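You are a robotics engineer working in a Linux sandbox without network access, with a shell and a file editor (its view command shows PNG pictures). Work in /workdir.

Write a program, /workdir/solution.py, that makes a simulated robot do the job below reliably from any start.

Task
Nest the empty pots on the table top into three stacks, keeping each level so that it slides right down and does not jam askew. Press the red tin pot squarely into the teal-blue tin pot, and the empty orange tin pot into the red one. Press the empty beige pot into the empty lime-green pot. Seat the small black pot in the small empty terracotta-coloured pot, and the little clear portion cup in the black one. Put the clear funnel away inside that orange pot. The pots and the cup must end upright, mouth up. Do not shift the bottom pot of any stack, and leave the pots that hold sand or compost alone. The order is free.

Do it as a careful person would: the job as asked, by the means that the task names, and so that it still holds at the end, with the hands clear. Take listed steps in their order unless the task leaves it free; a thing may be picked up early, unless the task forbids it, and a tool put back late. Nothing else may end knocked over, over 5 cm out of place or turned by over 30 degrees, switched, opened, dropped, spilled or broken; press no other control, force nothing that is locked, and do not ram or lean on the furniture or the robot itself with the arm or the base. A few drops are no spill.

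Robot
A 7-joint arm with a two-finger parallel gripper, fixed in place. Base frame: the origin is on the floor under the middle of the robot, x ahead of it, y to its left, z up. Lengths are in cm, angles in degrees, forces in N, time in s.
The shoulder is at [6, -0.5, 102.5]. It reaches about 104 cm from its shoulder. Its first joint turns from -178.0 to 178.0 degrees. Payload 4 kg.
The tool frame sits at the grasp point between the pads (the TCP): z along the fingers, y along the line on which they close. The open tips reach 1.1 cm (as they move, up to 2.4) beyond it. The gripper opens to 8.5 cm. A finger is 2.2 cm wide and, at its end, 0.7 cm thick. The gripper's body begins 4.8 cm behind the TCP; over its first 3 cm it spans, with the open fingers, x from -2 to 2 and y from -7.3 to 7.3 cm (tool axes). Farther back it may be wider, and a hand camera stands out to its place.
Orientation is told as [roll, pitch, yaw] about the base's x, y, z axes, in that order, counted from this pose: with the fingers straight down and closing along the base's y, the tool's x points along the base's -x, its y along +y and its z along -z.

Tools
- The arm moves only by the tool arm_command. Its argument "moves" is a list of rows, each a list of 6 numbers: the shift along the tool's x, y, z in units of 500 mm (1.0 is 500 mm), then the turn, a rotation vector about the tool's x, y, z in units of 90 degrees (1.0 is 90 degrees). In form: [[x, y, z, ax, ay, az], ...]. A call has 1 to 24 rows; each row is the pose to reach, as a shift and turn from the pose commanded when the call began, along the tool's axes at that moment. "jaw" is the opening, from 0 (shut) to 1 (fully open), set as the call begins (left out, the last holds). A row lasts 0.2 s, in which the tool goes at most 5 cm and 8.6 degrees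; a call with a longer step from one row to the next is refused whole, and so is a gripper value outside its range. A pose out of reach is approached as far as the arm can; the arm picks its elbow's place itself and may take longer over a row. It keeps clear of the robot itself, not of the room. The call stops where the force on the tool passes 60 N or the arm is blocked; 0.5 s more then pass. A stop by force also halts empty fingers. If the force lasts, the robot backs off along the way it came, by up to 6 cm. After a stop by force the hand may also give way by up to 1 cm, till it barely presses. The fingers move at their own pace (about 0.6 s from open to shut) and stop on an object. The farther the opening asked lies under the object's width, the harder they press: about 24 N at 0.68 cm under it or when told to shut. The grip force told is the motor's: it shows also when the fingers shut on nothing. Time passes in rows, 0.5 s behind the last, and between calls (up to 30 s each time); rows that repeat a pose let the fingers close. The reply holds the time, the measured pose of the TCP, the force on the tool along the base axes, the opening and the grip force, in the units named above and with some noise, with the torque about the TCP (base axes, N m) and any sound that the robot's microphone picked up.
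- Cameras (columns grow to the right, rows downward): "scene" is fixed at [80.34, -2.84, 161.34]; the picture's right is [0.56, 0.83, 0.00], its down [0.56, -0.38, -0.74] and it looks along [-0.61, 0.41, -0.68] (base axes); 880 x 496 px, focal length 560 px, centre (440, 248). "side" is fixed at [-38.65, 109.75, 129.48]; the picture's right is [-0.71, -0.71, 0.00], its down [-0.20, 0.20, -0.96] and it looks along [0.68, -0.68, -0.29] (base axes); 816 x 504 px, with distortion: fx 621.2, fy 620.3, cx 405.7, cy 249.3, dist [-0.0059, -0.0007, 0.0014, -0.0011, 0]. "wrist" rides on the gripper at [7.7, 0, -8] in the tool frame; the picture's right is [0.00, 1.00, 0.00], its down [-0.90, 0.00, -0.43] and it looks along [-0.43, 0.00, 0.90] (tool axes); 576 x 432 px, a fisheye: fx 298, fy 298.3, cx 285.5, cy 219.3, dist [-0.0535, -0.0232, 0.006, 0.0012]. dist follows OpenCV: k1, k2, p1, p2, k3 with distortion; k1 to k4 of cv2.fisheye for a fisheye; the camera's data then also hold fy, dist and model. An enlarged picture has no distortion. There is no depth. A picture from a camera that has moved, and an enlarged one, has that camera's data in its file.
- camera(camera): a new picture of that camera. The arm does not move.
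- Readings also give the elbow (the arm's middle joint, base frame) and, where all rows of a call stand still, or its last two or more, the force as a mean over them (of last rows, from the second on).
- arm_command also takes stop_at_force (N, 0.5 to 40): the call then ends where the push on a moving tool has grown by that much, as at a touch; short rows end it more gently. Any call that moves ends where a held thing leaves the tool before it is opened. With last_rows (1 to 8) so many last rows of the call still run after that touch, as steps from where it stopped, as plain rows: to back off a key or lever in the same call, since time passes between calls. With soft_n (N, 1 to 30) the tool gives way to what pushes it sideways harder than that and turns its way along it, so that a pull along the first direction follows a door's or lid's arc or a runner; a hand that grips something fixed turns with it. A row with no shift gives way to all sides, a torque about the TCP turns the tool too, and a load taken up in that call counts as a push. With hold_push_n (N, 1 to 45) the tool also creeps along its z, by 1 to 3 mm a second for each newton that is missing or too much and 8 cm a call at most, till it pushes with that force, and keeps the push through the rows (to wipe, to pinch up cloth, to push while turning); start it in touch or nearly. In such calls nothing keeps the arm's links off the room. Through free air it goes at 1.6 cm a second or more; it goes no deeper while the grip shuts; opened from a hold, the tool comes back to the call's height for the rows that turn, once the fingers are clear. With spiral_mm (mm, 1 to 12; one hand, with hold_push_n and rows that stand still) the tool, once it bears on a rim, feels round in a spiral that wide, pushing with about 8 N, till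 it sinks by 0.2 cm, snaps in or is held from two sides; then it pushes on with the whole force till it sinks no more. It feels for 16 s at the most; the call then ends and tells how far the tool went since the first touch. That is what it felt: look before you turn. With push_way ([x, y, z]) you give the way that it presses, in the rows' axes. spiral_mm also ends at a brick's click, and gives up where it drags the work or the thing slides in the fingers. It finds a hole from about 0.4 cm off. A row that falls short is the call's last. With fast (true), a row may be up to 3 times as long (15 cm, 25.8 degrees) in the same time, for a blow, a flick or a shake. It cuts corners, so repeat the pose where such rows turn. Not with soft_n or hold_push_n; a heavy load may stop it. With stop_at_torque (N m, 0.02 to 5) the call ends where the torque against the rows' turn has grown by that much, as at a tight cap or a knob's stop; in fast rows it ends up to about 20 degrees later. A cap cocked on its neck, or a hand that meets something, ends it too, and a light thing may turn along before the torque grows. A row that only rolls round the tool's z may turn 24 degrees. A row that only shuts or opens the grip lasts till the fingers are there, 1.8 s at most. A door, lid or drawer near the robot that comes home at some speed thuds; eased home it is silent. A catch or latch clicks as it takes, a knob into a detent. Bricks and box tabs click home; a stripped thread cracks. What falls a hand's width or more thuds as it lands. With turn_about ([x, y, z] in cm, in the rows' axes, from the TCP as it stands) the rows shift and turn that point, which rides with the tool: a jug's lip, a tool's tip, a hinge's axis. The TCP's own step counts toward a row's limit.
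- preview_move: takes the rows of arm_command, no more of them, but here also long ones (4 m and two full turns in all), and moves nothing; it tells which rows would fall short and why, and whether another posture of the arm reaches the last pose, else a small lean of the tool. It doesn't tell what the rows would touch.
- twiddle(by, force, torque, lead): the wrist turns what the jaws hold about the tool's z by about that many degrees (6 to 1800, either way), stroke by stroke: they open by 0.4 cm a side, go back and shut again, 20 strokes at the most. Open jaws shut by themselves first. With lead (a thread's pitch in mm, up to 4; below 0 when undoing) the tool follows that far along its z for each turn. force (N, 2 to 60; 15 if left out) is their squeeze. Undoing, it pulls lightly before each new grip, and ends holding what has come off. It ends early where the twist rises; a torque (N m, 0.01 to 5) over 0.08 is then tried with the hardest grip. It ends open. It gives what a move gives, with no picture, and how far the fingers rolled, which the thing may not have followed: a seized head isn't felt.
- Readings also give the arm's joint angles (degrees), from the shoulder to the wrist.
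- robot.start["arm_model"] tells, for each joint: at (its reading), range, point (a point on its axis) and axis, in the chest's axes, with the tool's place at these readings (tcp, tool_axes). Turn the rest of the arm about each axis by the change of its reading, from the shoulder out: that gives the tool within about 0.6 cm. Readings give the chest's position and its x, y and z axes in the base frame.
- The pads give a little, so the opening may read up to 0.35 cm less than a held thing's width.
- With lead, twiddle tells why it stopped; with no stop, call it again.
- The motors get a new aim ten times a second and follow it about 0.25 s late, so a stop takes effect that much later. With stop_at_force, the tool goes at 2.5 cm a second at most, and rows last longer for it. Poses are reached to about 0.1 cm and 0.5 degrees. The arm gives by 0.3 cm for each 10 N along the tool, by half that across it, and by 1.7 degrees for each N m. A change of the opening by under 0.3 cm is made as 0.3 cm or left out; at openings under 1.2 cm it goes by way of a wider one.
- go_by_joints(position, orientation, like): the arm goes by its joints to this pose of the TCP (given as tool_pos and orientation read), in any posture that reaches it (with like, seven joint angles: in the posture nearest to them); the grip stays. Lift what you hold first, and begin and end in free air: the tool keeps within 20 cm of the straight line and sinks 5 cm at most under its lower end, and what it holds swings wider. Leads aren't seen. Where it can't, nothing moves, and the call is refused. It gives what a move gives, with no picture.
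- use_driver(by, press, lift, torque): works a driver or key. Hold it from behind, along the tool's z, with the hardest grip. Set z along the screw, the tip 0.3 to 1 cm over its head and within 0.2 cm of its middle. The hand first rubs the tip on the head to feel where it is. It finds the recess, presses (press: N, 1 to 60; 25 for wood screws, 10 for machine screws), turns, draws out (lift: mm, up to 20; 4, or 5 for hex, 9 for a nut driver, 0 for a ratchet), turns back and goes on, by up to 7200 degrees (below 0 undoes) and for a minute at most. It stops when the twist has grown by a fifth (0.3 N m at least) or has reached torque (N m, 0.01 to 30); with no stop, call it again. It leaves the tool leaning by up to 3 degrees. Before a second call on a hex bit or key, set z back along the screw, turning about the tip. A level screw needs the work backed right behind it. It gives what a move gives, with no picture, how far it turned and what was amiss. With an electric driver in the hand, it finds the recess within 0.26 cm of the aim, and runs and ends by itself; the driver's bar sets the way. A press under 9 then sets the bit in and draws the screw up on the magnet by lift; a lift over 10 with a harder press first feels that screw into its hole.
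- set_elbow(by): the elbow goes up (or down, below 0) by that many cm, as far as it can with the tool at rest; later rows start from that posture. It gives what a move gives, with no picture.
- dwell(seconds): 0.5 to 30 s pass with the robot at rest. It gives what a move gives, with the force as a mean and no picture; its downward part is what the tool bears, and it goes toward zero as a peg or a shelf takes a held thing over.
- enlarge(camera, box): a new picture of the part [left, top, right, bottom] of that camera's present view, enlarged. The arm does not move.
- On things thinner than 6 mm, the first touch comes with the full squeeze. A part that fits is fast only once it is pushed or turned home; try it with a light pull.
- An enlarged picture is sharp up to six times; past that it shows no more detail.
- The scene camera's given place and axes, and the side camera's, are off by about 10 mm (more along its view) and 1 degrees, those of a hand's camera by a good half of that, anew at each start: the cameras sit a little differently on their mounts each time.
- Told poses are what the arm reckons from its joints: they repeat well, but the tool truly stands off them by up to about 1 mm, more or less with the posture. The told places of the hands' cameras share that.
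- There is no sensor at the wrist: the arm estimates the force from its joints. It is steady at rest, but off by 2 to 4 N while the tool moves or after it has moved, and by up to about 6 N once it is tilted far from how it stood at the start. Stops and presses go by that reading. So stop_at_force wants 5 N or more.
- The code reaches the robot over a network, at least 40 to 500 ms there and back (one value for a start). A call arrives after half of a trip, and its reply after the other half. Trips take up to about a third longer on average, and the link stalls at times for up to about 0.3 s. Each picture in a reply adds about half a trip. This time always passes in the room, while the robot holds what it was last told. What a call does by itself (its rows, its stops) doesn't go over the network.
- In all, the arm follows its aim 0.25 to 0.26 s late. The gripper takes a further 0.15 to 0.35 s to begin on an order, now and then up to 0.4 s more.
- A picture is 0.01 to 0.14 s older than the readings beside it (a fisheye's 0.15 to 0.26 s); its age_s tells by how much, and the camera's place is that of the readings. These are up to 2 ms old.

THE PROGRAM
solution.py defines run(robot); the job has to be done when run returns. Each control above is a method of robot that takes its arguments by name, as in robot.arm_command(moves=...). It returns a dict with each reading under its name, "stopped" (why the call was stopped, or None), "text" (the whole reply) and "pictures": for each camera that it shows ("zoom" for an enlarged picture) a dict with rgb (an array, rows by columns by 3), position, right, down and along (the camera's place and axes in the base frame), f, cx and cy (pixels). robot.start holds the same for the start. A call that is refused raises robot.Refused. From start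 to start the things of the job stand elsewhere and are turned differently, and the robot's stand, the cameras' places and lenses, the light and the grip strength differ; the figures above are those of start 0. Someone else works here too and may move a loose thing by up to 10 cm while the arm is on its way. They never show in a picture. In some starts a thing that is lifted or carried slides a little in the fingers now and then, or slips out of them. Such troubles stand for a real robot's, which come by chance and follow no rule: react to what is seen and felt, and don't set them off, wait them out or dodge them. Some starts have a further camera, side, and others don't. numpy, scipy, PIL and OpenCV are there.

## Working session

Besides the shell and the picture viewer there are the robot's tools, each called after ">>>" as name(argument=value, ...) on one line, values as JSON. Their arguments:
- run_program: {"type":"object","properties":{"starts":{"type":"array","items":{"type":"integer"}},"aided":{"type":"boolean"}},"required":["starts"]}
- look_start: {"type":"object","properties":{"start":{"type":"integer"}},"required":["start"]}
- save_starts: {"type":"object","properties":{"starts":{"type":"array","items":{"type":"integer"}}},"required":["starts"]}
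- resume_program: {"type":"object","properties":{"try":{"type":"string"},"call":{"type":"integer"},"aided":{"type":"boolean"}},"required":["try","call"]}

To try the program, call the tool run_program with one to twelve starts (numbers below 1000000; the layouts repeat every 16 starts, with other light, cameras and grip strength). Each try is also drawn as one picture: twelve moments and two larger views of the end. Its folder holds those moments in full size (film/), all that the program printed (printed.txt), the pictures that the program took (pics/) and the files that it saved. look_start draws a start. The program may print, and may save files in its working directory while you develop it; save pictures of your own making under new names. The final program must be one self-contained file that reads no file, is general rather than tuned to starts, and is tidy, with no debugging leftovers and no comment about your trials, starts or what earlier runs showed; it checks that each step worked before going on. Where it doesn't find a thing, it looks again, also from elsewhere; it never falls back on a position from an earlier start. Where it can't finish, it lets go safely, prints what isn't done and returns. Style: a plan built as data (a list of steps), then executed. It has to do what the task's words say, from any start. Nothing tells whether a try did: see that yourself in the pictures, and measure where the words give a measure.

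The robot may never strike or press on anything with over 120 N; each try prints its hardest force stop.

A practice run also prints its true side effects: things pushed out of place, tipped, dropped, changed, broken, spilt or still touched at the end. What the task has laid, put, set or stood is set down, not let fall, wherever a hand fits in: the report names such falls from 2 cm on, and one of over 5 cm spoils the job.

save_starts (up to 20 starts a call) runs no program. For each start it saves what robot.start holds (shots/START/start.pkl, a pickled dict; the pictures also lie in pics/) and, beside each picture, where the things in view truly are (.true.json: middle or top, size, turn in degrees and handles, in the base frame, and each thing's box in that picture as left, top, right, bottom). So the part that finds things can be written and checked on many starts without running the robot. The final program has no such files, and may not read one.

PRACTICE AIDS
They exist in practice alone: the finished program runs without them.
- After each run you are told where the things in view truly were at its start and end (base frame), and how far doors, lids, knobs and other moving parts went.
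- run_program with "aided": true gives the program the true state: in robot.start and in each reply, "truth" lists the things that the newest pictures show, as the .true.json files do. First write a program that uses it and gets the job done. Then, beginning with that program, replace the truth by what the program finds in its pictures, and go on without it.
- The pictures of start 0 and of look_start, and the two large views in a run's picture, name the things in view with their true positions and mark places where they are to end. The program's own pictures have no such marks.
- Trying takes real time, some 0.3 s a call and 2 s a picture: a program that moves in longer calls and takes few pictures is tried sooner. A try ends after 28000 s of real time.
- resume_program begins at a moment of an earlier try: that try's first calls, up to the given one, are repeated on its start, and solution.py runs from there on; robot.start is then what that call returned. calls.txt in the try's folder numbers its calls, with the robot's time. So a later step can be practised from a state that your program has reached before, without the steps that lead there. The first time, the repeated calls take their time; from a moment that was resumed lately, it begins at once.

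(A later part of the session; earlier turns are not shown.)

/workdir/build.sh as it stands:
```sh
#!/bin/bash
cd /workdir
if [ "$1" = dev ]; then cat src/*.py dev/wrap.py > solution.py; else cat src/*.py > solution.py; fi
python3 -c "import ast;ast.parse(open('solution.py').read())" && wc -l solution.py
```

```bash
cd /workdir && cat src/40_world.py
```

```text
# ------------------------------------------------------- what stands where

POTS = [name for name in SHAPES if name != "cup"]
LANDMARKS = ("teal", "red", "lime")
# Each view of the survey: the camera's place and its target, as (distance, azimuth from the
# pots' side of the robot), and the turn of the picture.
SURVEY = (((45, -28), (45, -24), -80), ((61, -30), (61, -24), -35), ((48, -6), (62, -6), -80),
          ((66, -4), (66, -4), 0), ((51, 0), (41, 0), 0), ((48, 8), (62, 8), 80),
          ((45, 28), (45, 24), 80), ((61, 30), (61, 24), 35), ((64, 16), (66, 16), 0))
SURVEY_HEIGHT = 45.0
REACH = 88.0            # from the shoulder; the hand cannot work at things farther out
STRAY = 13.0            # how far from its last place a thing is sought first


def enough_support(name):
    return {"cup": 0.22, "funnel": 0.16}.get(name, 0.3)


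class World:
    """The table, the terrariums and the things of the job, as the wrist camera finds them.

    A pot's pose is that of its mouth's middle.  The funnel's z runs from its mouth to its spout.
    """

    def __init__(self, robot, arm):
        self.robot, self.arm = robot, arm
        self.camera = inv(arm.pose) @ View(robot.start["pictures"]["wrist"]).told
        self.mount = np.eye(4)      # how the camera truly sits, against what is told
        self.table = self.middle = None
        self.overview = []
        self.jars = []
        self.poses = {}
        self.first_places = {}      # where each thing was first found
        self.sweeps = 0
        self.lost = set()           # things that may not be where they were last seen
        self.held = self.hold = None    # the thing in the hand, and its pose in the tool frame

    # ---- the model

    def resting(self, name, xy):
        """The pose of a thing that stands on the table here."""
        return make_pose((xy[0], xy[1], self.table + (SHAPES[name].height if name in SHAPES else 0)))

    def lying_funnel(self, yaw):
        """The pose of the funnel on its side, with its cone over the base's origin."""
        axis = heading(yaw) * cos(FUNNEL_REST) - UP * sin(FUNNEL_REST)
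        return along_axis((self.table + 2.37) * UP - 1.6 * axis, axis)

    def toppled_pot(self, name, yaw, lean):
        """The pose of a pot that rests on the edge of its foot, with its middle over the base's origin."""
        shape, axis = SHAPES[name], heading(yaw) * sin(lean) + UP * cos(lean)
        middle = self.table + shape.height / 2 * cos(lean) + shape.foot * sin(lean)
        return along_axis(middle * UP + shape.height / 2 * axis, axis)

    def centre(self, name):
        """The point to look at: an upright pot's mouth, or else the middle of the body."""
        pose = self.poses[name]
        return transform(pose, UP * (-SHAPES[name].height / 2 * is_toppled(pose) if name in SHAPES else 2.5))

    def held_pose(self):
        return self.arm.pose @ self.hold

    def held_points(self):
        """Points on the surface of the thing in the hand."""
        return transform(self.held_pose(), body_spheres(self.held)[:, :3])

    def is_raised(self, name, pose):
        return not is_toppled(pose) and pose[2, 3] > self.resting(name, (0, 0))[2, 3] + 1

    def stack(self, name):
        """This thing and all that is nested with it."""
        return [other for other in self.poses if other == name or
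                (other != self.held and level_distance(self.centre(other), self.centre(name)) < 2.5)]

    def update(self, name, pose):
        """Note where a thing is; a stack moves as a whole."""
        if self.is_raised(name, pose) and level_distance(origin(pose), origin(self.poses[name])) > 1.5:
            for member in self.stack(name):
                self.poses[member][:2, 3] = pose[:2, 3]
        self.poses[name] = pose
        self.first_places.setdefault(name, self.centre(name))
        self.lost.discard(name)

    def cylinders(self, skip=()):
        found = [(x, y, radius, self.table + height) for x, y in self.jars for radius, height in JAR_PROFILE]
        for name, pose in self.poses.items():
            if name in skip or name == self.held:
                continue
            if name == "funnel":
                parts = [(*self.centre(name)[:2], 4.0, pose[2, 3] + max(3.0, FUNNEL_LENGTH * pose[2, 2]))]
            elif is_toppled(pose):
                parts = [(x, y, 1.5, z + size) for x, y, z, size in placed(pose, body_spheres(name))]
            else:
                parts = [(*pose[:2, 3], SHAPES[name].radius, pose[2, 3])]
            found += [(x, y, radius + 10 * (name in self.lost), top) for x, y, radius, top in parts]
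        return found

    def room(self):
        """The room for travelling, with what the hand holds."""
        load = placed(self.hold, body_spheres(self.held)) if self.held else None
        return Room(self.cylinders(), self.table + CLUTTER_HEIGHT, self.arm.opening, load)

    def workroom(self, opening, *names):
        """The room for the bare hand while it works at these things."""
        skip = [member for name in names for member in self.stack(name)]
        return Room(self.cylinders(skip), self.table, opening)

    # ---- taking pictures

    def look(self):
        self.arm.rest()
        view = View(self.robot.camera(camera="wrist")["pictures"]["wrist"])
        view.pose = view.told @ self.mount
        for hull in hand_hulls(self.arm.opening):
            view.hide(transform(self.arm.pose, hull))
        return view

    def sight(self, eye, target, spin):
        """The tool's pose with the camera at eye, the target above the fingers and its top toward spin."""
        along = unit(target - eye)
        right = unit(np.cross(along, heading(spin)))
        along = rotation(right, -8) @ along
        return make_pose(eye, np.stack([right, np.cross(along, right), along], 1)) @ inv(self.camera)

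    def look_from(self, poses, scores, room):
        """A view from the best of these poses that the arm gets to; None if there is none."""
        scores = scores + room.comfort(poses)
        for best in np.argsort(-scores)[:4]:
            if scores[best] > -math.inf:
                with contextlib.suppress(StepFailed):
                    self.arm.travel(poses[best], room)
                    return self.look()
        return None

    def look_down(self, eye, target, spin, room):
        """A view from high up, turned as near to spin as the arm allows; None if there is none."""
        parts = np.linspace(0, 1, 6)
        poses = np.array([self.sight(eye, target, azimuth(eye - SHOULDER) + spin * part) for part in parts])
        return self.look_from(poses, 5 * parts, room)

    def look_at(self, target, earlier=(), slant=0):
        """A close, free view of a point, about this far off the vertical and unlike the earlier ones."""
        screens = Room([c for c in self.cylinders(skip=self.lost) if level_distance(c, target) > 2.5], 0, 0)
        around = target + 2.5 * heading(np.arange(0, 360, 60))
        ways = [UP] + [UP * cos(off) + heading(side) * sin(off)
                       for off in (18, 36, 48) for side in range(0, 360, 30)]
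        poses, costs = [], []
        for way, distance in itertools.product(ways, (24, 31, 39)):
            eye = target + distance * way
            hidden = (screens.distance(np.linspace(around, [eye] * 6, 20)[1:], 0).min(0) < 0).mean()
            alike = sum(max(0, 20 + slant - angle_between(way, view.eye - target)) for view in earlier)
            cost = distance / 6 + abs(angle_between(way, UP) - slant) / 12 + alike / 8 + 15 * hidden
            for spin in range(0, 360, 30):
                poses.append(self.sight(eye, target, spin))
                costs.append(cost)
        poses = np.array(poses)
        view = self.look_from(poses, -abs(twist(self.arm.pose, poses)) / 150 - costs, self.room())
        if view is None:
            raise StepFailed("there is no place to look from")
        return view

    # ---- the first survey

    def survey(self):
        """Find the table, the pots and the terrariums, and calibrate the camera."""
        self.find_table()
        self.sweep()
        self.table = self.level(self.overview, self.middle, self.table + np.arange(-3, 3.1))[1]
        for name in POTS:
            for pose in self.candidates(name, self.overview, self.resting(name, self.middle), 55, 1):
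                self.poses[name] = pose
        self.calibrate(self.overview)
        self.find_jars()
        close = []
        for name in ("red", "orange", "teal"):
            for _ in range(2 * (name in self.poses)):
                with contextlib.suppress(StepFailed):
                    close.append(self.look_at(origin(self.poses[name]), close, slant=36))
        self.calibrate(self.overview + close)
        self.first_places = {name: self.centre(name) for name in self.poses}
        self.find_jars()

    def level(self, views, middle, tables):
        """Of these heights for the table, the one at which the bright pots show best."""
        chart = Chart(middle, 45, 0.45)
        results = []
        for table in tables:
            maps = [chart.rings(views, name, SHAPES[name].radius, table + SHAPES[name].height, 0.4)
                    for name in LANDMARKS]
            scores = [scores.max() for scores in maps]
            places = [chart.xy.reshape(-1, 2)[scores.argmax()] for scores in maps]
            results.append((sorted(scores)[1], table, np.average(places, 0, np.add(scores, 1e-6) ** 4),
                            sum(scores)))
        return max(results, key=lambda result: result[3])[:3]

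    def find_table(self):
        """Look round at the height of the start until the bright pots are in view."""
        start = origin(self.arm.pose)
        room = Room([], start[2] - 4, FULL_OPENING)
        views = []
        self.arm.unfold()
        for turn in (0, -40, 40, -80, 80):
            angle = azimuth(start - SHOULDER) + turn
            target = around_robot(52, angle, start[2] - 25)
            views += filter(None, [self.look_down(around_robot(54, angle, start[2] + 14), target, 0, room)])
            if len(views) > 1:
                score, self.table, self.middle = self.level(views, target, start[2] - np.arange(24, 46, 1.5))
                if score > 0.35:
                    return
        raise StepFailed("the pots are not to be seen")

    def sweep(self):
        """Renew the overview of the table from above the terrariums, each time from other places."""
        side = azimuth(self.middle - SHOULDER[:2]) + (0, 4, -4)[self.sweeps % 3]
        self.sweeps += 1
        floor = self.table + (CLUTTER_HEIGHT if self.jars else JAR_PROFILE[-1][1] + 2)
        room = Room(self.cylinders(), floor, self.arm.opening)
        views = [self.look_down(around_robot(eye[0], side + eye[1], self.table + SURVEY_HEIGHT),
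                                around_robot(target[0], side + target[1], self.table + 3), spin, room)
                 for eye, target, spin in SURVEY]
        self.overview = [view for view in views if view]
        if not self.overview:
            raise StepFailed("there is no place to look from")

    def calibrate(self, views):
        """Fit the camera's mount, the table's height and the pots' places to the rims seen."""
        names = list(self.poses)
        sightings = [(view, name) for view in views for name in names
                     if Trace(view, name, self.poses[name], 0.1).visible.mean() > 0.5
                     and angle_between(view.eye - origin(self.poses[name]), UP) < 45]
        mount = functools.lru_cache(1)(lambda *change: self.mount @ nudged(np.eye(4), np.array(change)))

        def model(values, view, name):
            shift = values[7:].reshape(-1, 2)[names.index(name)]
            return view.told @ mount(*values[:6]), moved(self.poses[name], (*shift, values[6]))

        spreads = np.array([0.5, 0.5, 1.0] + [0.6] * 3 + [2.0] + [1.0, 1.0] * len(names))
        values = fit_outlines(sightings, model, spreads, (1.6, 1.0, 0.6, 0.35, 0.25))
        self.poses = {name: model(values, views[0], name)[1] for name in names}
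        self.mount, self.table = mount(*values[:6]), self.table + values[6]
        for view in views:
            view.pose = view.told @ self.mount

    def find_jars(self):
        chart = Chart(self.middle, 66, 0.3)
        scores = chart.rings(self.overview, "terrarium", 11.15, self.table + 7, 0.35)
        self.jars = [chart.xy[cell] for cell in chart.peaks(scores, 18, 0.12, 6)]

    # ---- finding a thing

    def is_free(self, name, xy):
        """For each of these places: whether it is within reach and not taken by another thing."""
        free = norm(xy - SHOULDER[:2], axis=-1) < REACH
        for x, y, radius, _ in self.cylinders(skip={name} | self.lost):
            free &= norm(xy - (x, y), axis=-1) > radius + 1
        return free

    def candidates(self, name, views, near, half, count=3):
        """The thing's likeliest poses in a square about this pose, the best first."""
        chart = Chart(origin(near), half, 0.3)
        raised = self.is_raised(name, near)

        def likeliest(ways, scores):
            scores = scores * (raised or self.is_free(name, chart.xy))
            return [moved(ways[scores[:, row, column].argmax()], (*chart.xy[row, column], 0))
                    for row, column in chart.peaks(scores.max(0), 4, 0.1, count)]

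        if name == "funnel":
            ways = [self.lying_funnel(yaw) for yaw in range(0, 360, 10)]
            yield from likeliest(ways, chart.funnels(views, ways, self.table))
            # Standing on its mouth, it shows only by its whole outline.
            tiles = Chart(origin(near), 5.2 * round(half / 5.2 - 0.5), 5.2).xy.reshape(-1, 2)
            fits = [best_shift(views, name, self.resting(name, xy), 2.6, 0.4) for xy in tiles]
            fits.sort(key=lambda fit: -fit[0])
            yield from [pose for _, pose in fits if self.is_free(name, origin(pose)[:2])][:count]
            return
        level = (near if raised else self.resting(name, (0, 0)))[2, 3]
        rings = chart.rings(views, name, SHAPES[name].radius - 0.1, level)
        yield from likeliest([make_pose(level * UP)], rings[None])
        if name in POTS and name in self.lost and len(views) > 1 and not raised:
            ways = [self.toppled_pot(name, yaw, lean) for yaw in range(0, 360, 12) for lean in (82, 64, 46)]
            yield from likeliest(ways, chart.toppled_pots(views, name, ways, self.table))

    def match(self, name, views, pose, half=1.0):
        """The thing's best pose near this one, at the same height, as (support, pose)."""
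        pose = best_shift(views, name, pose, half, 0.2)[1]
        if is_toppled(pose) and name in POTS and len(views) > 1:
            score, pose = refined(views, name, pose, (0.5, 0.5, 0.5, 5, 5, 8), 1.3)
            return score, along_axis(origin(pose), pose[:3, 2])
        if is_toppled(pose):
            return refined(views, name, pose, (0.5, 0.5, 0, 0, 0, 8), 0.5)
        fit = refined(views, name, pose, (0.5, 0.5, 0, 0, 0, 0), 0.3)
        if name == "funnel" and len(views) > 1:     # it may stand askew on a stick
            askew = refined(views, name, pose, (0.5, 0.5, 0.2, 4, 4, 0), 0.8)
            return best_fit([fit, (askew[0] - 0.05, askew[1])])
        return fit

    def search(self, name, views, near):
        """The same for a thing that may have strayed."""
        fits = [self.match(name, views, near)]
        if fits[0][0] < 1.4 * enough_support(name) and (name in POTS or len(views) > 1):
            fits += [self.match(name, views, pose) for pose in self.candidates(name, views, near, STRAY)]
        return best_fit(fits)

    def track(self, name, views):
        """Update a thing's pose if the views show it at or near its last place."""
        score, pose = self.search(name, views, self.poses[name])
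        if score >= enough_support(name):
            self.update(name, pose)
        return score >= enough_support(name)

    def inspect(self, name):
        """Look at the thing's last place from several sides until it is found there or nearby."""
        views = []
        slant, count = (45, 4) if name == "funnel" else (0, 3)    # from straight above the table glares
        with contextlib.suppress(StepFailed):
            for _ in range(count):
                views.append(self.look_at(self.centre(name), views, slant))
                if (name in POTS or len(views) > 1) and self.track(name, views):
                    return True
        return False

    def seek(self, name):
        """Inspect the places that the overview suggests for a thing."""
        known = dict(self.poses)
        for pose in self.candidates(name, self.overview, self.resting(name, self.middle), 55):
            self.poses[name] = pose
            if self.inspect(name):
                return True
        self.poses = known
        return False

    def locate(self, name):
        """Find a thing afresh: near its last place, else anywhere."""
        if self.inspect(name) if name in self.poses else self.seek(name):
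            return
        self.sweep()
        if not self.seek(name):
            raise StepFailed(f"the {NAMES[name]} is not to be seen")

    def place(self, name):
        """The thing's pose; it is looked for first if that is in doubt."""
        if name in self.lost or name not in self.poses:
            self.locate(name)
        return self.poses[name].copy()

    def measure_held(self, view):
        """Update how the pot lies in the hand; it may have slid or swung."""
        changes = np.array(list(itertools.product(np.arange(-0.3, 1.7, 0.1), np.arange(-8, 8.1),
                                                  np.arange(-0.3, 0.31, 0.1))))
        holds = np.array([moved(leaning(swing), (side, 0, slide)) @ self.hold
                          for slide, swing, side in changes])
        scores = support([view], self.held, self.arm.pose @ holds) - np.abs(changes) @ (0.02, 0.008, 0.1)
        if scores.max() >= enough_support(self.held):
            self.hold = holds[scores.argmax()]

    def fit_nested(self, name, views, seat):
        """The fit of a pot that may stand over its seat and askew; none if it is on the table."""
        near = self.search(name, views, seat)[1]
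        near = best_fit(best_shift(views, name, moved(near, rise * UP), 0.75, 0.25)
                        for rise in np.arange(-0.6, 3, 0.3))[1]
        score, pose = best_fit(refined(views, name, near, (0.4, 0.4, 0.5, 3, 3, 0), r) for r in (0.3, 0.8))
        beside = self.search(name, views, self.resting(name, origin(seat)))[0]
        return score * (score > beside), pose

    def find_within(self, name, target, seat):
        """Look into the target; tells whether the thing is there, and notes its pose."""
        if name in POTS:
            views = [self.look_at(origin(seat), slant=36)]
            views.append(self.look_at(origin(seat), views, slant=36))
            score, pose = self.fit_nested(name, views, seat)
        elif name == "cup":
            score, pose = self.match(name, [self.look_at(self.centre(target))], seat, 1.6)
        else:       # the funnel shows pale against the pot's bottom, however it lies
            view = self.look_at(self.centre(target))
            bottom = np.vstack([origin(seat) + r * heading(np.arange(0, 360, 10)) for r in (1, 2, 2.6, 3.2)])
            score, pose = sample(view.coloured(name), view.project(bottom)).mean(), seat
        found = score >= enough_support(name)
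        if found:
            self.poses[name] = seat
            self.update(name, pose)
        else:
            self.lost.add(name)
            if self.is_raised(name, self.poses[name]):
                self.poses[name] = self.resting(name, self.centre(name))
        return found

    def bare_table(self):
        """A chart, and for each of its cells how much bare table there is around it."""
        self.sweep()
        chart = Chart(self.middle, 45, 0.3)
        return chart, chart.free_space(self.overview, self.table)
```

```bash
cd /workdir && cat src/50_job.py
```

```text
# -------------------------------------------------------------------- the job

# How far each thing's mouth stands over that of the pot it belongs in, when it is right down.
RISE = {"red": 3.9, "orange": 2.2, "beige": 2.2, "black": 2.3, "cup": -1.7, "funnel": -13.0}
LIFT = 7.0
STANDING_LEAN = 33.0    # let go at this lean, the funnel settles on its mouth
ROUNDS, ATTEMPTS = 2, 4


@dataclass(frozen=True)
class Handling:
    """A way to hold a thing."""
    grips: list             # (tool pose in the thing's frame, cost)
    free: float             # the opening on the way in and out
    holding: float          # the opening that is asked for to hold it
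    hover: float            # from how far back the fingers go straight in
    leans: tuple = (0,)     # at which the thing may be put down


def pinching(name, depth):
    grips = [(rim_pinch(SHAPES[name], depth, flip, lean), (lean / 15) ** 2)
             for flip in (1, -1) for lean in (0, -12, 12, -22, 22)]
    return Handling(grips, 2.4 if SHAPES[name].radius > 5 else 2.0, 0.0, depth + 1.6)


def pinching_toppled(name):
    grips = [(rim_pinch(SHAPES[name], 1.6, flip, lean), (lean / 40) ** 2)
             for flip in (1, -1) for lean in range(-60, 61, 10)]
    return Handling(grips, 2.6, 0.0, 7.5)


# The fingers are too thick for the gap between the cup and its pot, so they spread inside it.
IN_THE_CUP = Handling([(centred_grip(-1.8, lean, roll), abs(lean) / 20 + abs(roll) / 10)
                       for lean in range(-24, 25, 4) for roll in (0, -5, 5)],
                      0.0, 2.5, 6.5, (0, -5, 5, -10, 10))
ACROSS_THE_FUNNEL = Handling([(lying_grip(0.45, 1.1, 6, lean), abs(lean - 24) / 15)
                              for lean in range(12, 37, 6)], 7.6, 5.0, 7.0)
# Where there is no room for that, one of these takes the funnel out into the open.
MAKESHIFTS = (
    Handling([(lying_grip(0.45, 1.1, 6, lean, roll, flip), abs(lean) / 30 + abs(roll) / 15)
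              for lean in range(-24, 37, 12) for roll in (0, -12, 12) for flip in (1, -1)], 7.2, 5.0, 7.0),
    Handling([(lying_grip(5.6, 0.8 - abs(lean) / 70, 0.9, lean, roll, flip), abs(lean) / 30 + abs(roll) / 15)
              for lean in range(-20, 41, 10) for roll in (0, -10, 10) for flip in (1, -1)], 2.4, 0.0, 7.0))
BY_THE_SPOUT = Handling([(centred_grip(FUNNEL_LENGTH - 1.8, lean), abs(lean) / 4)
                         for lean in (0, -7, 7, -14, 14)], 3.0, 0.0, 5.0)


@dataclass(frozen=True)
class Step:
    text: str
    action: Callable
    check: Callable
    thing: str
    target: str
    force: float = 0.0


class Job:
    """The actions and checks that the plan is made of."""

    def __init__(self, robot):
        self.arm = Arm(robot)
        self.world = World(robot, self.arm)
        self.handling = None
        self.taken_at = None

    # ---- choosing poses

    def best_pose(self, poses, scores, purpose):
        scores = scores - abs(twist(self.arm.pose, poses)) / 250
        if scores.max() == -math.inf:
            raise StepFailed("the hand has no room " + purpose)
        return poses[scores.argmax()]

    def seat(self, step):
        return make_pose(origin(self.world.poses[step.target]) + RISE[step.thing] * UP)

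    def drop(self, step):
        """The way down from over the target's rim to the seat."""
        return (SHAPES[step.thing].height if step.thing in SHAPES else 0) + 1.5 - RISE[step.thing]

    def put_poses(self, step, handling, hold):
        """The tool's poses that seat the thing when it is held like this, with their scores."""
        seats = all_round(self.seat(step))
        poses = np.concatenate([seats @ leaning(lean) @ inv(hold) for lean in handling.leans])
        room = self.world.workroom(min(handling.free, 2.0) + handling.holding, step.thing, step.target)
        costs = np.repeat(np.abs(handling.leans) / 6, len(seats))
        return poses, room.comfort(poses, moved(poses, self.drop(step) * UP)) - costs

    def standing_poses(self, name, handling, hold):
        """The same for standing a toppled pot between where it lies and where it first stood."""
        world = self.world
        spots = np.linspace(world.centre(name), world.first_places[name], 5)
        poses = np.concatenate([all_round(world.resting(name, spot)) for spot in spots]) @ inv(hold)
        room = world.workroom(handling.free, name)
        gaps = room.distance(spots * (1, 1, 0), -1000) - SHAPES[name].radius
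        return poses, (room.comfort(poses, backed_off(poses, LIFT), moved(poses, LIFT * UP))
                       + np.repeat(np.minimum(gaps, 3), len(poses) // len(spots)))

    def take_pose(self, name, handling, put_poses):
        """The tool's pose for taking the thing such that one of put_poses(hold) fits too."""
        room = self.world.workroom(max(handling.free, handling.holding), name)
        places = all_round(self.world.poses[name])
        inward = unit(self.world.middle - origin(places[0])[:2])     # away from the table's edge
        poses, scores = [], []
        for grip, cost in handling.grips:
            picks = places @ grip
            poses.append(picks)
            scores.append(room.comfort(picks, backed_off(picks, handling.hover), moved(picks, LIFT * UP))
                          + put_poses(inv(grip))[1].max() - cost
                          + origin(picks - places)[:, :2] @ inward / 9)
        return self.best_pose(np.concatenate(poses), np.concatenate(scores), "to take it")

    def pick_pose(self, step, handling):
        """The same for an upright thing that is to be seated."""
        if is_toppled(self.world.poses[step.thing]):
            raise StepFailed("it does not stand")
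        return self.take_pose(step.thing, handling, functools.partial(self.put_poses, step, handling))

    def press_pose(self, step, handling):
        """The tool's pose for pressing on the rim, on its high side if it stands askew."""
        place = self.world.poses[step.thing]
        poses = np.concatenate([all_round(make_pose(origin(place))) @ grip for grip, _ in handling.grips])
        costs = np.repeat([cost for _, cost in handling.grips], len(poses) // len(handling.grips))
        higher = -(origin(poses) - origin(place))[:, :2] @ place[:2, 2]
        poses = moved(poses, higher[:, None] * UP)
        room = self.world.workroom(handling.free, step.thing)
        scores = room.comfort(poses, backed_off(poses, handling.hover)) - costs + 5 * higher
        return self.best_pose(poses, scores, "to press it")

    def funnel_picks(self, handling):
        """The tool's poses for taking the lying funnel, with their scores."""
        poses = np.array([self.world.poses["funnel"] @ grip for grip, _ in handling.grips])
        room = Room(self.world.cylinders(skip=["funnel"]), -math.inf, handling.free)
        scores = room.comfort(poses, backed_off(poses, handling.hover), moved(poses, LIFT * UP))
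        return poses, scores - [cost for _, cost in handling.grips]

    def table_pose(self, bare, attitude, next_grips):
        """The tool's pose that sets the funnel down on bare table where one of the next grips fits.

        The funnel's attitude and the next grips are given for a funnel at the base's origin.
        """
        world, (chart, space) = self.world, bare
        room = Room(world.cylinders(), -math.inf, ACROSS_THE_FUNNEL.free)
        all_poses, scores = [np.eye(4)[None]], [[-math.inf]]
        for cell in chart.peaks(space, 4, 4.5, 16):
            spots = all_round(make_pose((*chart.xy[cell], 0)))
            poses = spots @ attitude @ inv(world.hold)
            centres = transform(poses, room.spheres[:, :3])
            clear = (np.maximum(centres[..., 2] - world.table - CLUTTER_HEIGHT, chart.read(space, centres))
                     - room.spheres[:, 3]).min(1)
            later = np.max([room.comfort(spots @ grip, backed_off(spots @ grip, LIFT))
                            for grip in next_grips], 0)
            all_poses.append(poses)
            scores.append(room.comfort(poses, backed_off(poses, LIFT), moved(poses, LIFT * UP))
                          + later + np.minimum(clear, 2.0) + min(space[cell], 9) / 2)
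        return self.best_pose(np.concatenate(all_poses), np.concatenate(scores), "to set it down")

    # ---- handling

    def hover_over(self, name, handling, choose):
        """Go to just short of the grip that choose() gives; gives that grip in the thing's frame."""
        arm, world = self.arm, self.world
        for again in (False, True, True, True):
            expected = world.place(name)
            grip = inv(expected) @ choose()
            arm.travel(backed_off(expected @ grip, handling.hover), world.room())
            seen = world.track(name, [world.look()])
            if not seen and not again:
                world.lost.add(name)
            elif np.less(pose_gap(expected, world.poses[name]), (1.5, 15)).all():
                return grip
        raise StepFailed("it does not stay in its place")

    def grasp(self, name, handling, choose):
        arm, world = self.arm, self.world
        self.handling = handling
        arm.set_jaw(handling.free)
        grip = self.hover_over(name, handling, choose)
        expected = world.poses[name]
        arm.go(backed_off(expected @ grip, handling.hover - 0.4))
        if arm.feel(expected @ grip):
            raise StepFailed("the fingers met something on the way in")
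        if name in POTS:
            seen = world.track(name, [world.look()])
            if not seen or pose_gap(expected, world.poses[name])[0] > 0.8:
                raise StepFailed("it is not between the fingers")
        arm.set_jaw(handling.holding)
        self.check_grip()
        return grip

    def check_grip(self):
        """A grip from outside shows in the opening; one from inside does not."""
        squeezes = self.handling.holding < self.handling.free
        if squeezes and self.arm.opening < self.handling.holding + 0.12:
            raise StepFailed("the fingers are empty")

    def take(self, name, handling, choose):
        arm, world = self.arm, self.world
        world.hold = inv(self.grasp(name, handling, choose))
        world.held = name
        self.taken_at = arm.pose
        arm.go(moved(arm.pose, LIFT * UP), 1.0)
        self.check_grip()
        if name in POTS:
            world.measure_held(world.look())

    def sees_target(self, step):
        """Find the target's rim from over it, or else from a little aside."""
        arm, world = self.arm, self.world
        over, room = arm.pose, world.room()
        asides = np.array([moved(over, 7 * heading(side) + 2 * UP) for side in range(0, 360, 72)])
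        for pose in [over] + list(asides[room.comfort(asides) > 0]):
            if pose is not over:
                arm.travel(pose, room)
            view = world.look()
            if step.thing in POTS:
                world.measure_held(view)
            view.hide(world.held_points())
            if world.track(step.target, [view]):
                return True
        world.lost.add(step.target)
        return False

    def carry_to(self, step):
        """Bring the thing over its target, level; gives the tool's pose that seats it."""
        arm, world = self.arm, self.world
        for _ in range(3):
            expected = origin(self.seat(step))
            goal = self.best_pose(*self.put_poses(step, self.handling, world.hold), "to put it in")
            arm.travel(moved(goal, self.drop(step) * UP), world.room())
            self.check_grip()
            if not self.sees_target(step):
                raise StepFailed(f"the {NAMES[step.target]} is not where it was")
            if level_distance(expected, origin(self.seat(step))) < 1.5:
                axes = (goal @ world.hold)[:3, :3]
                if step.thing in POTS:
                    axes = rotation_onto(axes[:, 2], UP) @ axes
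                goal = make_pose(origin(self.seat(step)), axes) @ inv(world.hold)
                over = moved(goal, self.drop(step) * UP)
                if pose_gap(arm.pose, over)[0] > 3:
                    arm.travel(over, world.room())
                else:
                    arm.go(over)
                return goal
        raise StepFailed(f"the {NAMES[step.target]} does not stay in its place")

    def lower(self, goal, leeway):
        """Feel the way down to the goal, which must be reached within the leeway."""
        self.arm.feel(goal)
        self.check_grip()
        if self.arm.pose[2, 3] > goal[2, 3] + leeway:
            raise StepFailed("it does not slide down")

    def let_go(self, opening, retreat):
        self.arm.set_jaw(opening)
        self.world.held = None
        self.arm.go(backed_off(self.arm.pose, retreat), 1.0)

    def leave_in(self, step, opening, retreat):
        self.world.poses[step.thing] = self.seat(step)
        self.let_go(opening, retreat)

    # ---- actions

    def is_nested(self, step):
        """Find the thing and its target; tells whether they stand at one place."""
        world = self.world
        world.place(step.target)
        pose = world.place(step.thing)
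        nested = step.target in world.stack(step.thing)
        if nested and not world.is_raised(step.thing, pose):
            world.poses[step.thing] = self.seat(step)
        return nested

    def stand_up(self, name):
        """Pinch a toppled pot at its mouth, turn it upright and set it down."""
        arm, world, handling = self.arm, self.world, pinching_toppled(name)
        standing_poses = functools.partial(self.standing_poses, name, handling)
        self.take(name, handling, lambda: self.take_pose(name, handling, standing_poses))
        goal = self.best_pose(*standing_poses(world.hold), "to set it down")
        arm.travel(moved(goal, LIFT * UP), world.room())
        self.lower(goal, 1.5)
        world.poses[name] = world.resting(name, origin(world.held_pose()))
        self.let_go(handling.free, LIFT)
        world.lost.add(name)

    def nest(self, step):
        """Carry a pot into its target and press it home; if it is in already, press it again."""
        if self.is_nested(step):
            handling = pinching(step.thing, 1.4)
            self.grasp(step.thing, handling, lambda: self.press_pose(step, handling))
        else:
            # The outer finger has to stay above the target's rim.
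            handling = pinching(step.thing, min(RISE[step.thing] - 0.4, 3.0))
            self.take(step.thing, handling, lambda: self.pick_pose(step, handling))
            self.lower(self.carry_to(step), 1.5)
        self.arm.press_down(step.force)
        self.leave_in(step, 1.8, handling.hover + 1.5)

    def seat_cup(self, step):
        """Carry the cup into its pot; if it is in already, take hold of it there and seat it."""
        if self.is_nested(step):
            self.grasp("cup", IN_THE_CUP, lambda: self.press_pose(step, IN_THE_CUP))
            self.arm.feel(moved(self.arm.pose, -0.5 * UP))
        else:
            self.take("cup", IN_THE_CUP, lambda: self.pick_pose(step, IN_THE_CUP))
            self.lower(moved(self.carry_to(step), -0.3 * UP), 1.2)
        self.leave_in(step, IN_THE_CUP.free, LIFT)

    def right_funnel(self):
        """Stand the lying funnel on its mouth, or else lay it where there is room for that."""
        arm, world = self.arm, self.world
        bare = world.bare_table()
        handling = next((way for way in (ACROSS_THE_FUNNEL, *MAKESHIFTS)
                         if self.funnel_picks(way)[1].max() > -math.inf), ACROSS_THE_FUNNEL)
        self.take("funnel", handling, lambda: self.best_pose(*self.funnel_picks(handling), "to take it"))
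        if handling is ACROSS_THE_FUNNEL:
            height = world.table + FUNNEL_PROFILE[0][1] * sin(STANDING_LEAN)
            attitude = moved(leaning(STANDING_LEAN), height * UP)
            grips = all_round(world.resting("funnel", (0, 0)))[::9] @ BY_THE_SPOUT.grips[0][0]
        else:
            attitude = world.lying_funnel(0)
            grips = [attitude @ ACROSS_THE_FUNNEL.grips[2][0]]
        goal = self.table_pose(bare, attitude, grips)
        arm.travel(moved(goal, LIFT * UP), world.room())
        self.lower(goal, 1.5)
        pose = world.held_pose()
        if handling is ACROSS_THE_FUNNEL:
            pose = world.resting("funnel", transform(pose, -1.6 * UP))
        world.poses["funnel"] = pose
        self.let_go(handling.free, LIFT)
        world.lost.add("funnel")

    def put_funnel_away(self, step):
        if self.is_nested(step):
            return
        for _ in range(2):
            if is_toppled(self.world.place("funnel")):
                self.right_funnel()
        self.take("funnel", BY_THE_SPOUT, lambda: self.pick_pose(step, BY_THE_SPOUT))
        self.lower(moved(self.carry_to(step), -0.2 * UP), 1.5)
        self.leave_in(step, 1.6, self.drop(step) - 2)

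    # ---- checks

    def is_in(self, step):
        return self.world.find_within(step.thing, step.target, self.seat(step))

    def is_right_down(self, step):
        if not self.is_in(step):
            return False
        pose = self.world.poses[step.thing]
        return pose[2, 3] < self.seat(step)[2, 3] + 1.0 and tilt(pose) < 5

    # ---- running the plan

    def put_back(self):
        """Set the thing down where it was taken, or else straight below."""
        arm, world = self.arm, self.world
        try:
            rim = max((pose[2, 3] for name, pose in world.poses.items() if name != world.held
                       and level_distance(origin(pose), origin(world.held_pose())) < 8), default=0)
            arm.go(moved(arm.pose, max(rim + 1.5 - world.held_points()[:, 2].min(), 0) * UP), 1.0)
            arm.travel(moved(self.taken_at, LIFT * UP), world.room())
            arm.feel(self.taken_at)
        except StepFailed:
            arm.feel(moved(arm.pose, (world.table + 0.3 - world.held_points()[:, 2].min()) * UP))

    def back_away(self):
        """Open the fingers and draw them back until the hand is clear."""
        arm, world = self.arm, self.world
        arm.set_jaw(min(self.handling.free, arm.opening + 1.5))
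        for _ in range(4):
            farther, room = backed_off(arm.pose, 4), world.room()
            if room.margins(arm.pose)[0] > 1 or room.margins(farther)[1] < 0:
                break
            arm.go(farther, 1.0)

    def recover(self, step):
        """After a failed attempt: set down what is held and draw the hand back."""
        world = self.world
        self.arm.rest(1.0)
        if world.held:
            with contextlib.suppress(StepFailed):
                self.check_grip()
                self.put_back()
            world.poses[world.held] = world.resting(world.held, origin(world.held_pose()))
            world.held = None
        if self.handling:
            world.lost.add(step.thing)
            with contextlib.suppress(StepFailed):
                self.back_away()

    def carry_out(self, step):
        """Do a step and check it, as often as need be; tells whether it is done."""
        for _ in range(ATTEMPTS):
            self.handling = None
            try:
                if step.thing in self.world.lost:
                    self.world.place(step.target)
                    self.is_in(step)        # it may have dropped into its target
                for name in (step.target, step.thing):
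                    if name in POTS and is_toppled(self.world.place(name)):
                        self.stand_up(name)
                step.action(self, step)
                if step.check(self, step):
                    return True
                raise StepFailed("it is not seen to be done")
            except StepFailed as failure:
                print(f"{step.text}: {failure}")
                self.recover(step)
        return False

    def withdraw(self):
        """Take the hand up and away from everything."""
        arm, world = self.arm, self.world
        out = azimuth(origin(arm.pose) - SHOULDER)
        poses = all_round(make_pose(around_robot(36, out, world.table + 36), HAND_DOWN))
        with contextlib.suppress(StepFailed):
            arm.travel(self.best_pose(poses, world.room().comfort(poses), "to withdraw"), world.room())


PLAN = [
    Step("press the red pot into the teal-blue one", Job.nest, Job.is_right_down, "red", "teal", 18),
    Step("press the orange pot into the red one", Job.nest, Job.is_right_down, "orange", "red", 18),
    Step("press the beige pot into the lime-green one", Job.nest, Job.is_right_down, "beige", "lime", 18),
    Step("seat the black pot in the terracotta one", Job.nest, Job.is_right_down, "black", "terracotta", 12),
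    Step("seat the cup in the black pot", Job.seat_cup, Job.is_in, "cup", "black"),
    Step("put the funnel away in the orange pot", Job.put_funnel_away, Job.is_in, "funnel", "orange"),
]


def run(robot):
    job = Job(robot)
    try:
        job.world.survey()
    except StepFailed as failure:
        print(f"Nothing is done: {failure}")
        return
    undone = list(PLAN)
    for step in PLAN * ROUNDS:
        waits = any(other.thing == step.target for other in undone)
        if step in undone and not waits and job.carry_out(step):
            undone.remove(step)
    job.withdraw()
    print("Not done: " + "; ".join(step.text for step in undone) if undone else "All steps are done.")
```

```bash
cd /workdir && cat dev/wrap.py dev/x_tip.py dev/x_stand.py dev/resume.py
```

```text
# ---- dev wrapper
import pickle,time,traceback
_L=open('log.txt','w'); _J=open('joints.txt','w')
def log(*a): print(*[np.round(x,2).tolist() if isinstance(x,(np.ndarray,float,np.floating)) else x for x in a],file=_L,flush=True)
KIND={'teal':('tin',13.2),'red':('tin',13.4),'orange':('tin',13.2),'lime':('fibre',11.0),'beige':('fibre',10.6),'terracotta':('spare',6.2),'black':('spare',6.2),'cup':('portion',4.2),'funnel':('funnel',None)}
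SHOTS=[]; TAG=['start']; ST={}
def true_of(name,pose,truth=None):
    truth=truth or ST['truth']
    if truth is None: return ''
    c=transform(pose,UP*(-SHAPES[name].height/2 if name in SHAPES else 4.0))
    T=[t for t in truth if t['name'].startswith(KIND[name][0]) and KIND[name][1] in (None,t['size'][2])]
    if not T: return '(no truth)'
    t=min(T,key=lambda t:norm(t['centre']-c))
    return f"err {np.round(c-t['centre'],2).tolist()} tilt {tilt(pose):.1f}/{t['tilt']}"
def wrapm(cls,meth,after=None,before=None):
    f=getattr(cls,meth)
    def g(self,*a,**k):
        TAG.append(meth+':'+','.join(x if isinstance(x,str) else x.thing for x in a if isinstance(x,(str,Step))))
        if before: before(self,*a,**k)
        try: r=f(self,*a,**k)
        finally: TAG.pop()
        if after: after(self,r,*a,**k)
        return r
    setattr(cls,meth,g); return g
def ind(): return f"{ST['time']:6.1f} #{len(SHOTS)-1:<3d}"+' '*len(TAG)
class Spy:
    def __init__(s,robot): s.r=robot; s.start=robot.start; s.Refused=robot.Refused; ST.update(truth=robot.start.get('truth'),time=0)
    def __getattr__(s,k):
        f=getattr(s.r,k)
        def g(**kw):
            r=f(**kw); ST['truth']=r.get('truth'); ST['time']=r.get('time',ST['time'])
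            if k=='camera':
                w=ST['world']; p=r['pictures']['wrist']
                SHOTS.append(dict(tag='/'.join(TAG[1:]),cam='wrist',pose=w.arm.pose,opening=w.arm.opening,truth=r.get('truth'),mount=w.mount,table=w.table,poses=dict(w.poses),held=(w.held,w.hold),jars=list(w.jars),pic={k:(cv2.imencode('.png',v)[1] if k=='rgb' else v) for k,v in p.items()}))
            elif 'time:' in r['text']:
                if k!='dwell':
                    P=ST['world'].arm.__class__.pose.fget(type('X',(),{'reading':r})); wr,el,ro=posture(P[None])
                    print(ST['time'],k,kw.get('by',''),'j',r['joint angles'],'az',round(azimuth(wr[0]-SHOULDER)),'off',np.round(r['elbow']-el[0],1).tolist(),'room',round(ro[0],1),file=_J,flush=True)
                pre=r['text'][:r['text'].index('time:')].strip(); post=[r[k] for k in r if 'sound' in k or 'heard' in k]
                if post or r['stopped'] or (pre and 'changed by as much' not in pre): log(ind(),'!!',k,pre[:130],post or '',r['contact_force'])
            return r
        return g
def _fitlog(self,r,name,*a,**k): ST['fit']=r
wrapm(World,'match',lambda s,r,*a,**k: ST.setdefault('m',[]).append(r[0]))
wrapm(World,'track',lambda s,r,n,v: log(ind(),'track',n,len(v),r,np.array(ST['m'][:1]+sorted(ST['m'][1:])[::-1][:3]),origin(s.poses[n]),true_of(n,s.poses[n])),lambda *a: ST.update(m=[]))
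wrapm(World,'fit_nested',lambda s,r,n,v,p: log(ind(),'nested',n,len(v),r[0],'shift',origin(r[1])-origin(p),true_of(n,r[1])))
wrapm(World,'measure_held',lambda s,r,v: log(ind(),'held',support([v],s.held,s.arm.pose@s.hold)[0],origin(s.hold)-origin(ST['hold']),pose_gap(s.hold,ST['hold'])[1],true_of(s.held,s.arm.pose@s.hold)),lambda s,v: ST.update(hold=s.hold))
wrapm(World,'find_within',lambda s,r,n,t,seat: log(ind(),'within',n,r,np.array(ST['m'][-2:]),'rise',s.poses[n][2,3]-s.poses[t][2,3],'off',level_distance(origin(s.poses[n]),origin(s.poses[t])),true_of(n,s.poses[n])))
wrapm(World,'level',lambda s,r,*a: log(ind(),'level',*r))
wrapm(World,'calibrate',lambda s,r,v: log(ind(),'calibrate',len(v),'table',s.table,'mount',origin(s.mount),Rotation.from_matrix(s.mount[:3,:3]).as_rotvec(degrees=True),*[f"\n           {n} {np.round(origin(p),2).tolist()} {true_of(n,p)}" for n,p in s.poses.items() if len(v)>9]))
wrapm(World,'find_jars',lambda s,r: log(ind(),'jars',np.array(s.jars)))
for m in ('locate','seek','inspect','sweep','find_table','look_at'): wrapm(World,m,None,(lambda m:lambda s,*a,**k: m in('locate','sweep') and log(ind(),m,*a))(m))
def _pose(s,r,poses,scores,why):
    i=np.argmax((poses==r).all((1,2))); log(ind(),'pose',why,'score',scores[i],'of',int(np.isfinite(scores).sum()),'at',origin(r),'tilt',180-tilt(r))
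wrapm(Job,'best_pose',_pose)
def _state(tag):
    def f(s,*a,**k):
        arm=getattr(s,'arm',s); w=ST['world']; l=arm.reading
        log(ind(),tag,'z',l['tool_pos'][2],'F',l['contact_force'],'w',l['gripper_width'],l['finger_force'],true_of(w.held,arm.pose@w.hold) if w.held else '')
    return f
for m in ('grasp','take','carry_to','lower'): wrapm(Job,m,_state(m))
_arr=Arm._arrive
def _arrive(s,poses,*a,**k):
    try: return _arr(s,poses,*a,**k)
    except StepFailed:
        g=poses[-1]; log(ind(),'SHORT',np.array(pose_gap(s.pose,g)),'goal',origin(g),'x',g[:3,0],'z',g[:3,2],'room',posture(g[None])[2],'j',s.reading['joint angles'],'elbow',s.reading['elbow'],posture(g[None])[1],s.reading['text'][:200].replace('\n',' ')); raise
Arm._arrive=_arrive
wrapm(Room,'route',lambda s,r,a,b: r is None and log(ind(),'NOROUTE',origin(a),a[:3,2],origin(b),b[:3,2],*s.margins([a,b])))
wrapm(Arm,'press_down',_state('pressed'))
wrapm(Arm,'set_jaw',lambda s,r,w: 'let_go' in TAG[-1] and _state('opened')(s)); wrapm(Job,'let_go')
for m in ('stand_up','hover_over','sees_target','right_funnel','put_back'): wrapm(Job,m)
wrapm(Job,'recover',None,lambda s,st: log(ind(),'RECOVER',traceback.format_exc().strip().splitlines()[-1]))
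wrapm(Job,'carry_out',lambda s,r,st: log(ind(),'==>',r,'cpu',round(time.process_time()),'MB',__import__('resource').getrusage(0).ru_maxrss//1024),lambda s,st: log(ind(),'== STEP',st.text))
_init=World.__init__
def _i(s,*a): _init(s,*a); ST['world']=s
World.__init__=_i
_run=run
def run(robot):
    try: _run(Spy(robot))
    except Exception: log(traceback.format_exc()); print(traceback.format_exc()[-300:])
    pickle.dump(SHOTS,open('shots.pkl','wb'))

# ---- dev: tip a pot over toward yaw, then go on
def _load(job):
    w=job.world; s=pickle.load(open(f'/workdir/runs/{DEV_RUN}/shots.pkl','rb'))[DEV_SHOT]
    w.mount,w.table,w.poses,w.jars=s['mount'],s['table'],dict(s['poses']),s['jars']
    S=pickle.load(open(f'/workdir/runs/{DEV_HOME}/shots.pkl','rb'))[16]['poses']
    w.first_places={n:origin(p).copy() for n,p in S.items()}; w.middle=np.mean([origin(S[n])[:2] for n in LANDMARKS],0)
def _tip(job,name,yaw,shift=(0,0,0)):
    w,arm,s=job.world,job.arm,SHAPES[name]
    G=np.concatenate([all_round(np.eye(4))@rim_pinch(s,2.4,f,l) for f in (1,-1) for l in (0,-20,20,-35,35)])
    def choose():
        P=w.poses[name]@make_pose(0,rotation(UP,yaw)); E=moved(tipped(s,P,DEV_TIP),shift)
        room=w.workroom(2.4,name); sc=room.comfort(backed_off(P@G,5),P@G,E@G,backed_off(E@G,6)); log('tip',sc.max()); return P@G[sc.argmax()]
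    job.grasp(name,pinching(name,2.4),choose); P=w.poses[name]@make_pose(0,rotation(UP,yaw)); g=inv(P)@arm.pose
    arm.follow([(moved(tipped(s,P,t),np.array(shift)*t/DEV_TIP+0.15*UP)@g,None) for t in np.linspace(0,DEV_TIP,14)[1:]],0.6)
    arm.set_jaw(3); arm.go(backed_off(arm.pose,6)); arm.rest(2); arm.go(moved(arm.pose,6*UP))
    w.lost.add(name)
DEV_TIP=52
def tipped(shape, pose, lean):
    """The pose of a toppled pot once it is turned about the edge of its foot to this lean."""
    edge = make_pose((shape.foot, 0, -shape.height))
    return pose @ edge @ leaning(lean - tilt(pose)) @ inv(edge)


def _run(robot):
    job=Job(robot); w,arm=job.world,job.arm; _load(job); name=DEV_THING
    if DEV_YAW is not None: _tip(job,name,DEV_YAW,DEV_SHIFT)
    w.lost.add(name)
    print(job.carry_out([s for s in PLAN if s.thing==name][0]))

# ---- dev: begin at a later step with the world of an earlier try
def _survey(w):
    s=pickle.load(open(f'/workdir/runs/{DEV_RUN}/shots.pkl','rb'))[DEV_SHOT]
    w.mount,w.table,w.poses,w.jars=s['mount'],s['table'],dict(s['poses']),s['jars']
    w.middle=np.mean([origin(w.poses[n])[:2] for n in ('teal','lime')],0)+(7,0)
    w.poses.pop('funnel',None); w.sweep()
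World.survey=_survey
PLAN[:]=PLAN[DEV_STEP:]
_fp=Job.funnel_picks
def _picks(s,h):
    poses,scores=_fp(s,h)
    if s.taken_at is None and any(h is x for x in (ACROSS_THE_FUNNEL,*MAKESHIFTS)[:DEV_FORCE]): scores=scores-np.inf
    return poses,scores
Job.funnel_picks=_picks
```

```bash
cd /workdir && ./build.sh dev
```

```text
1810 solution.py
```

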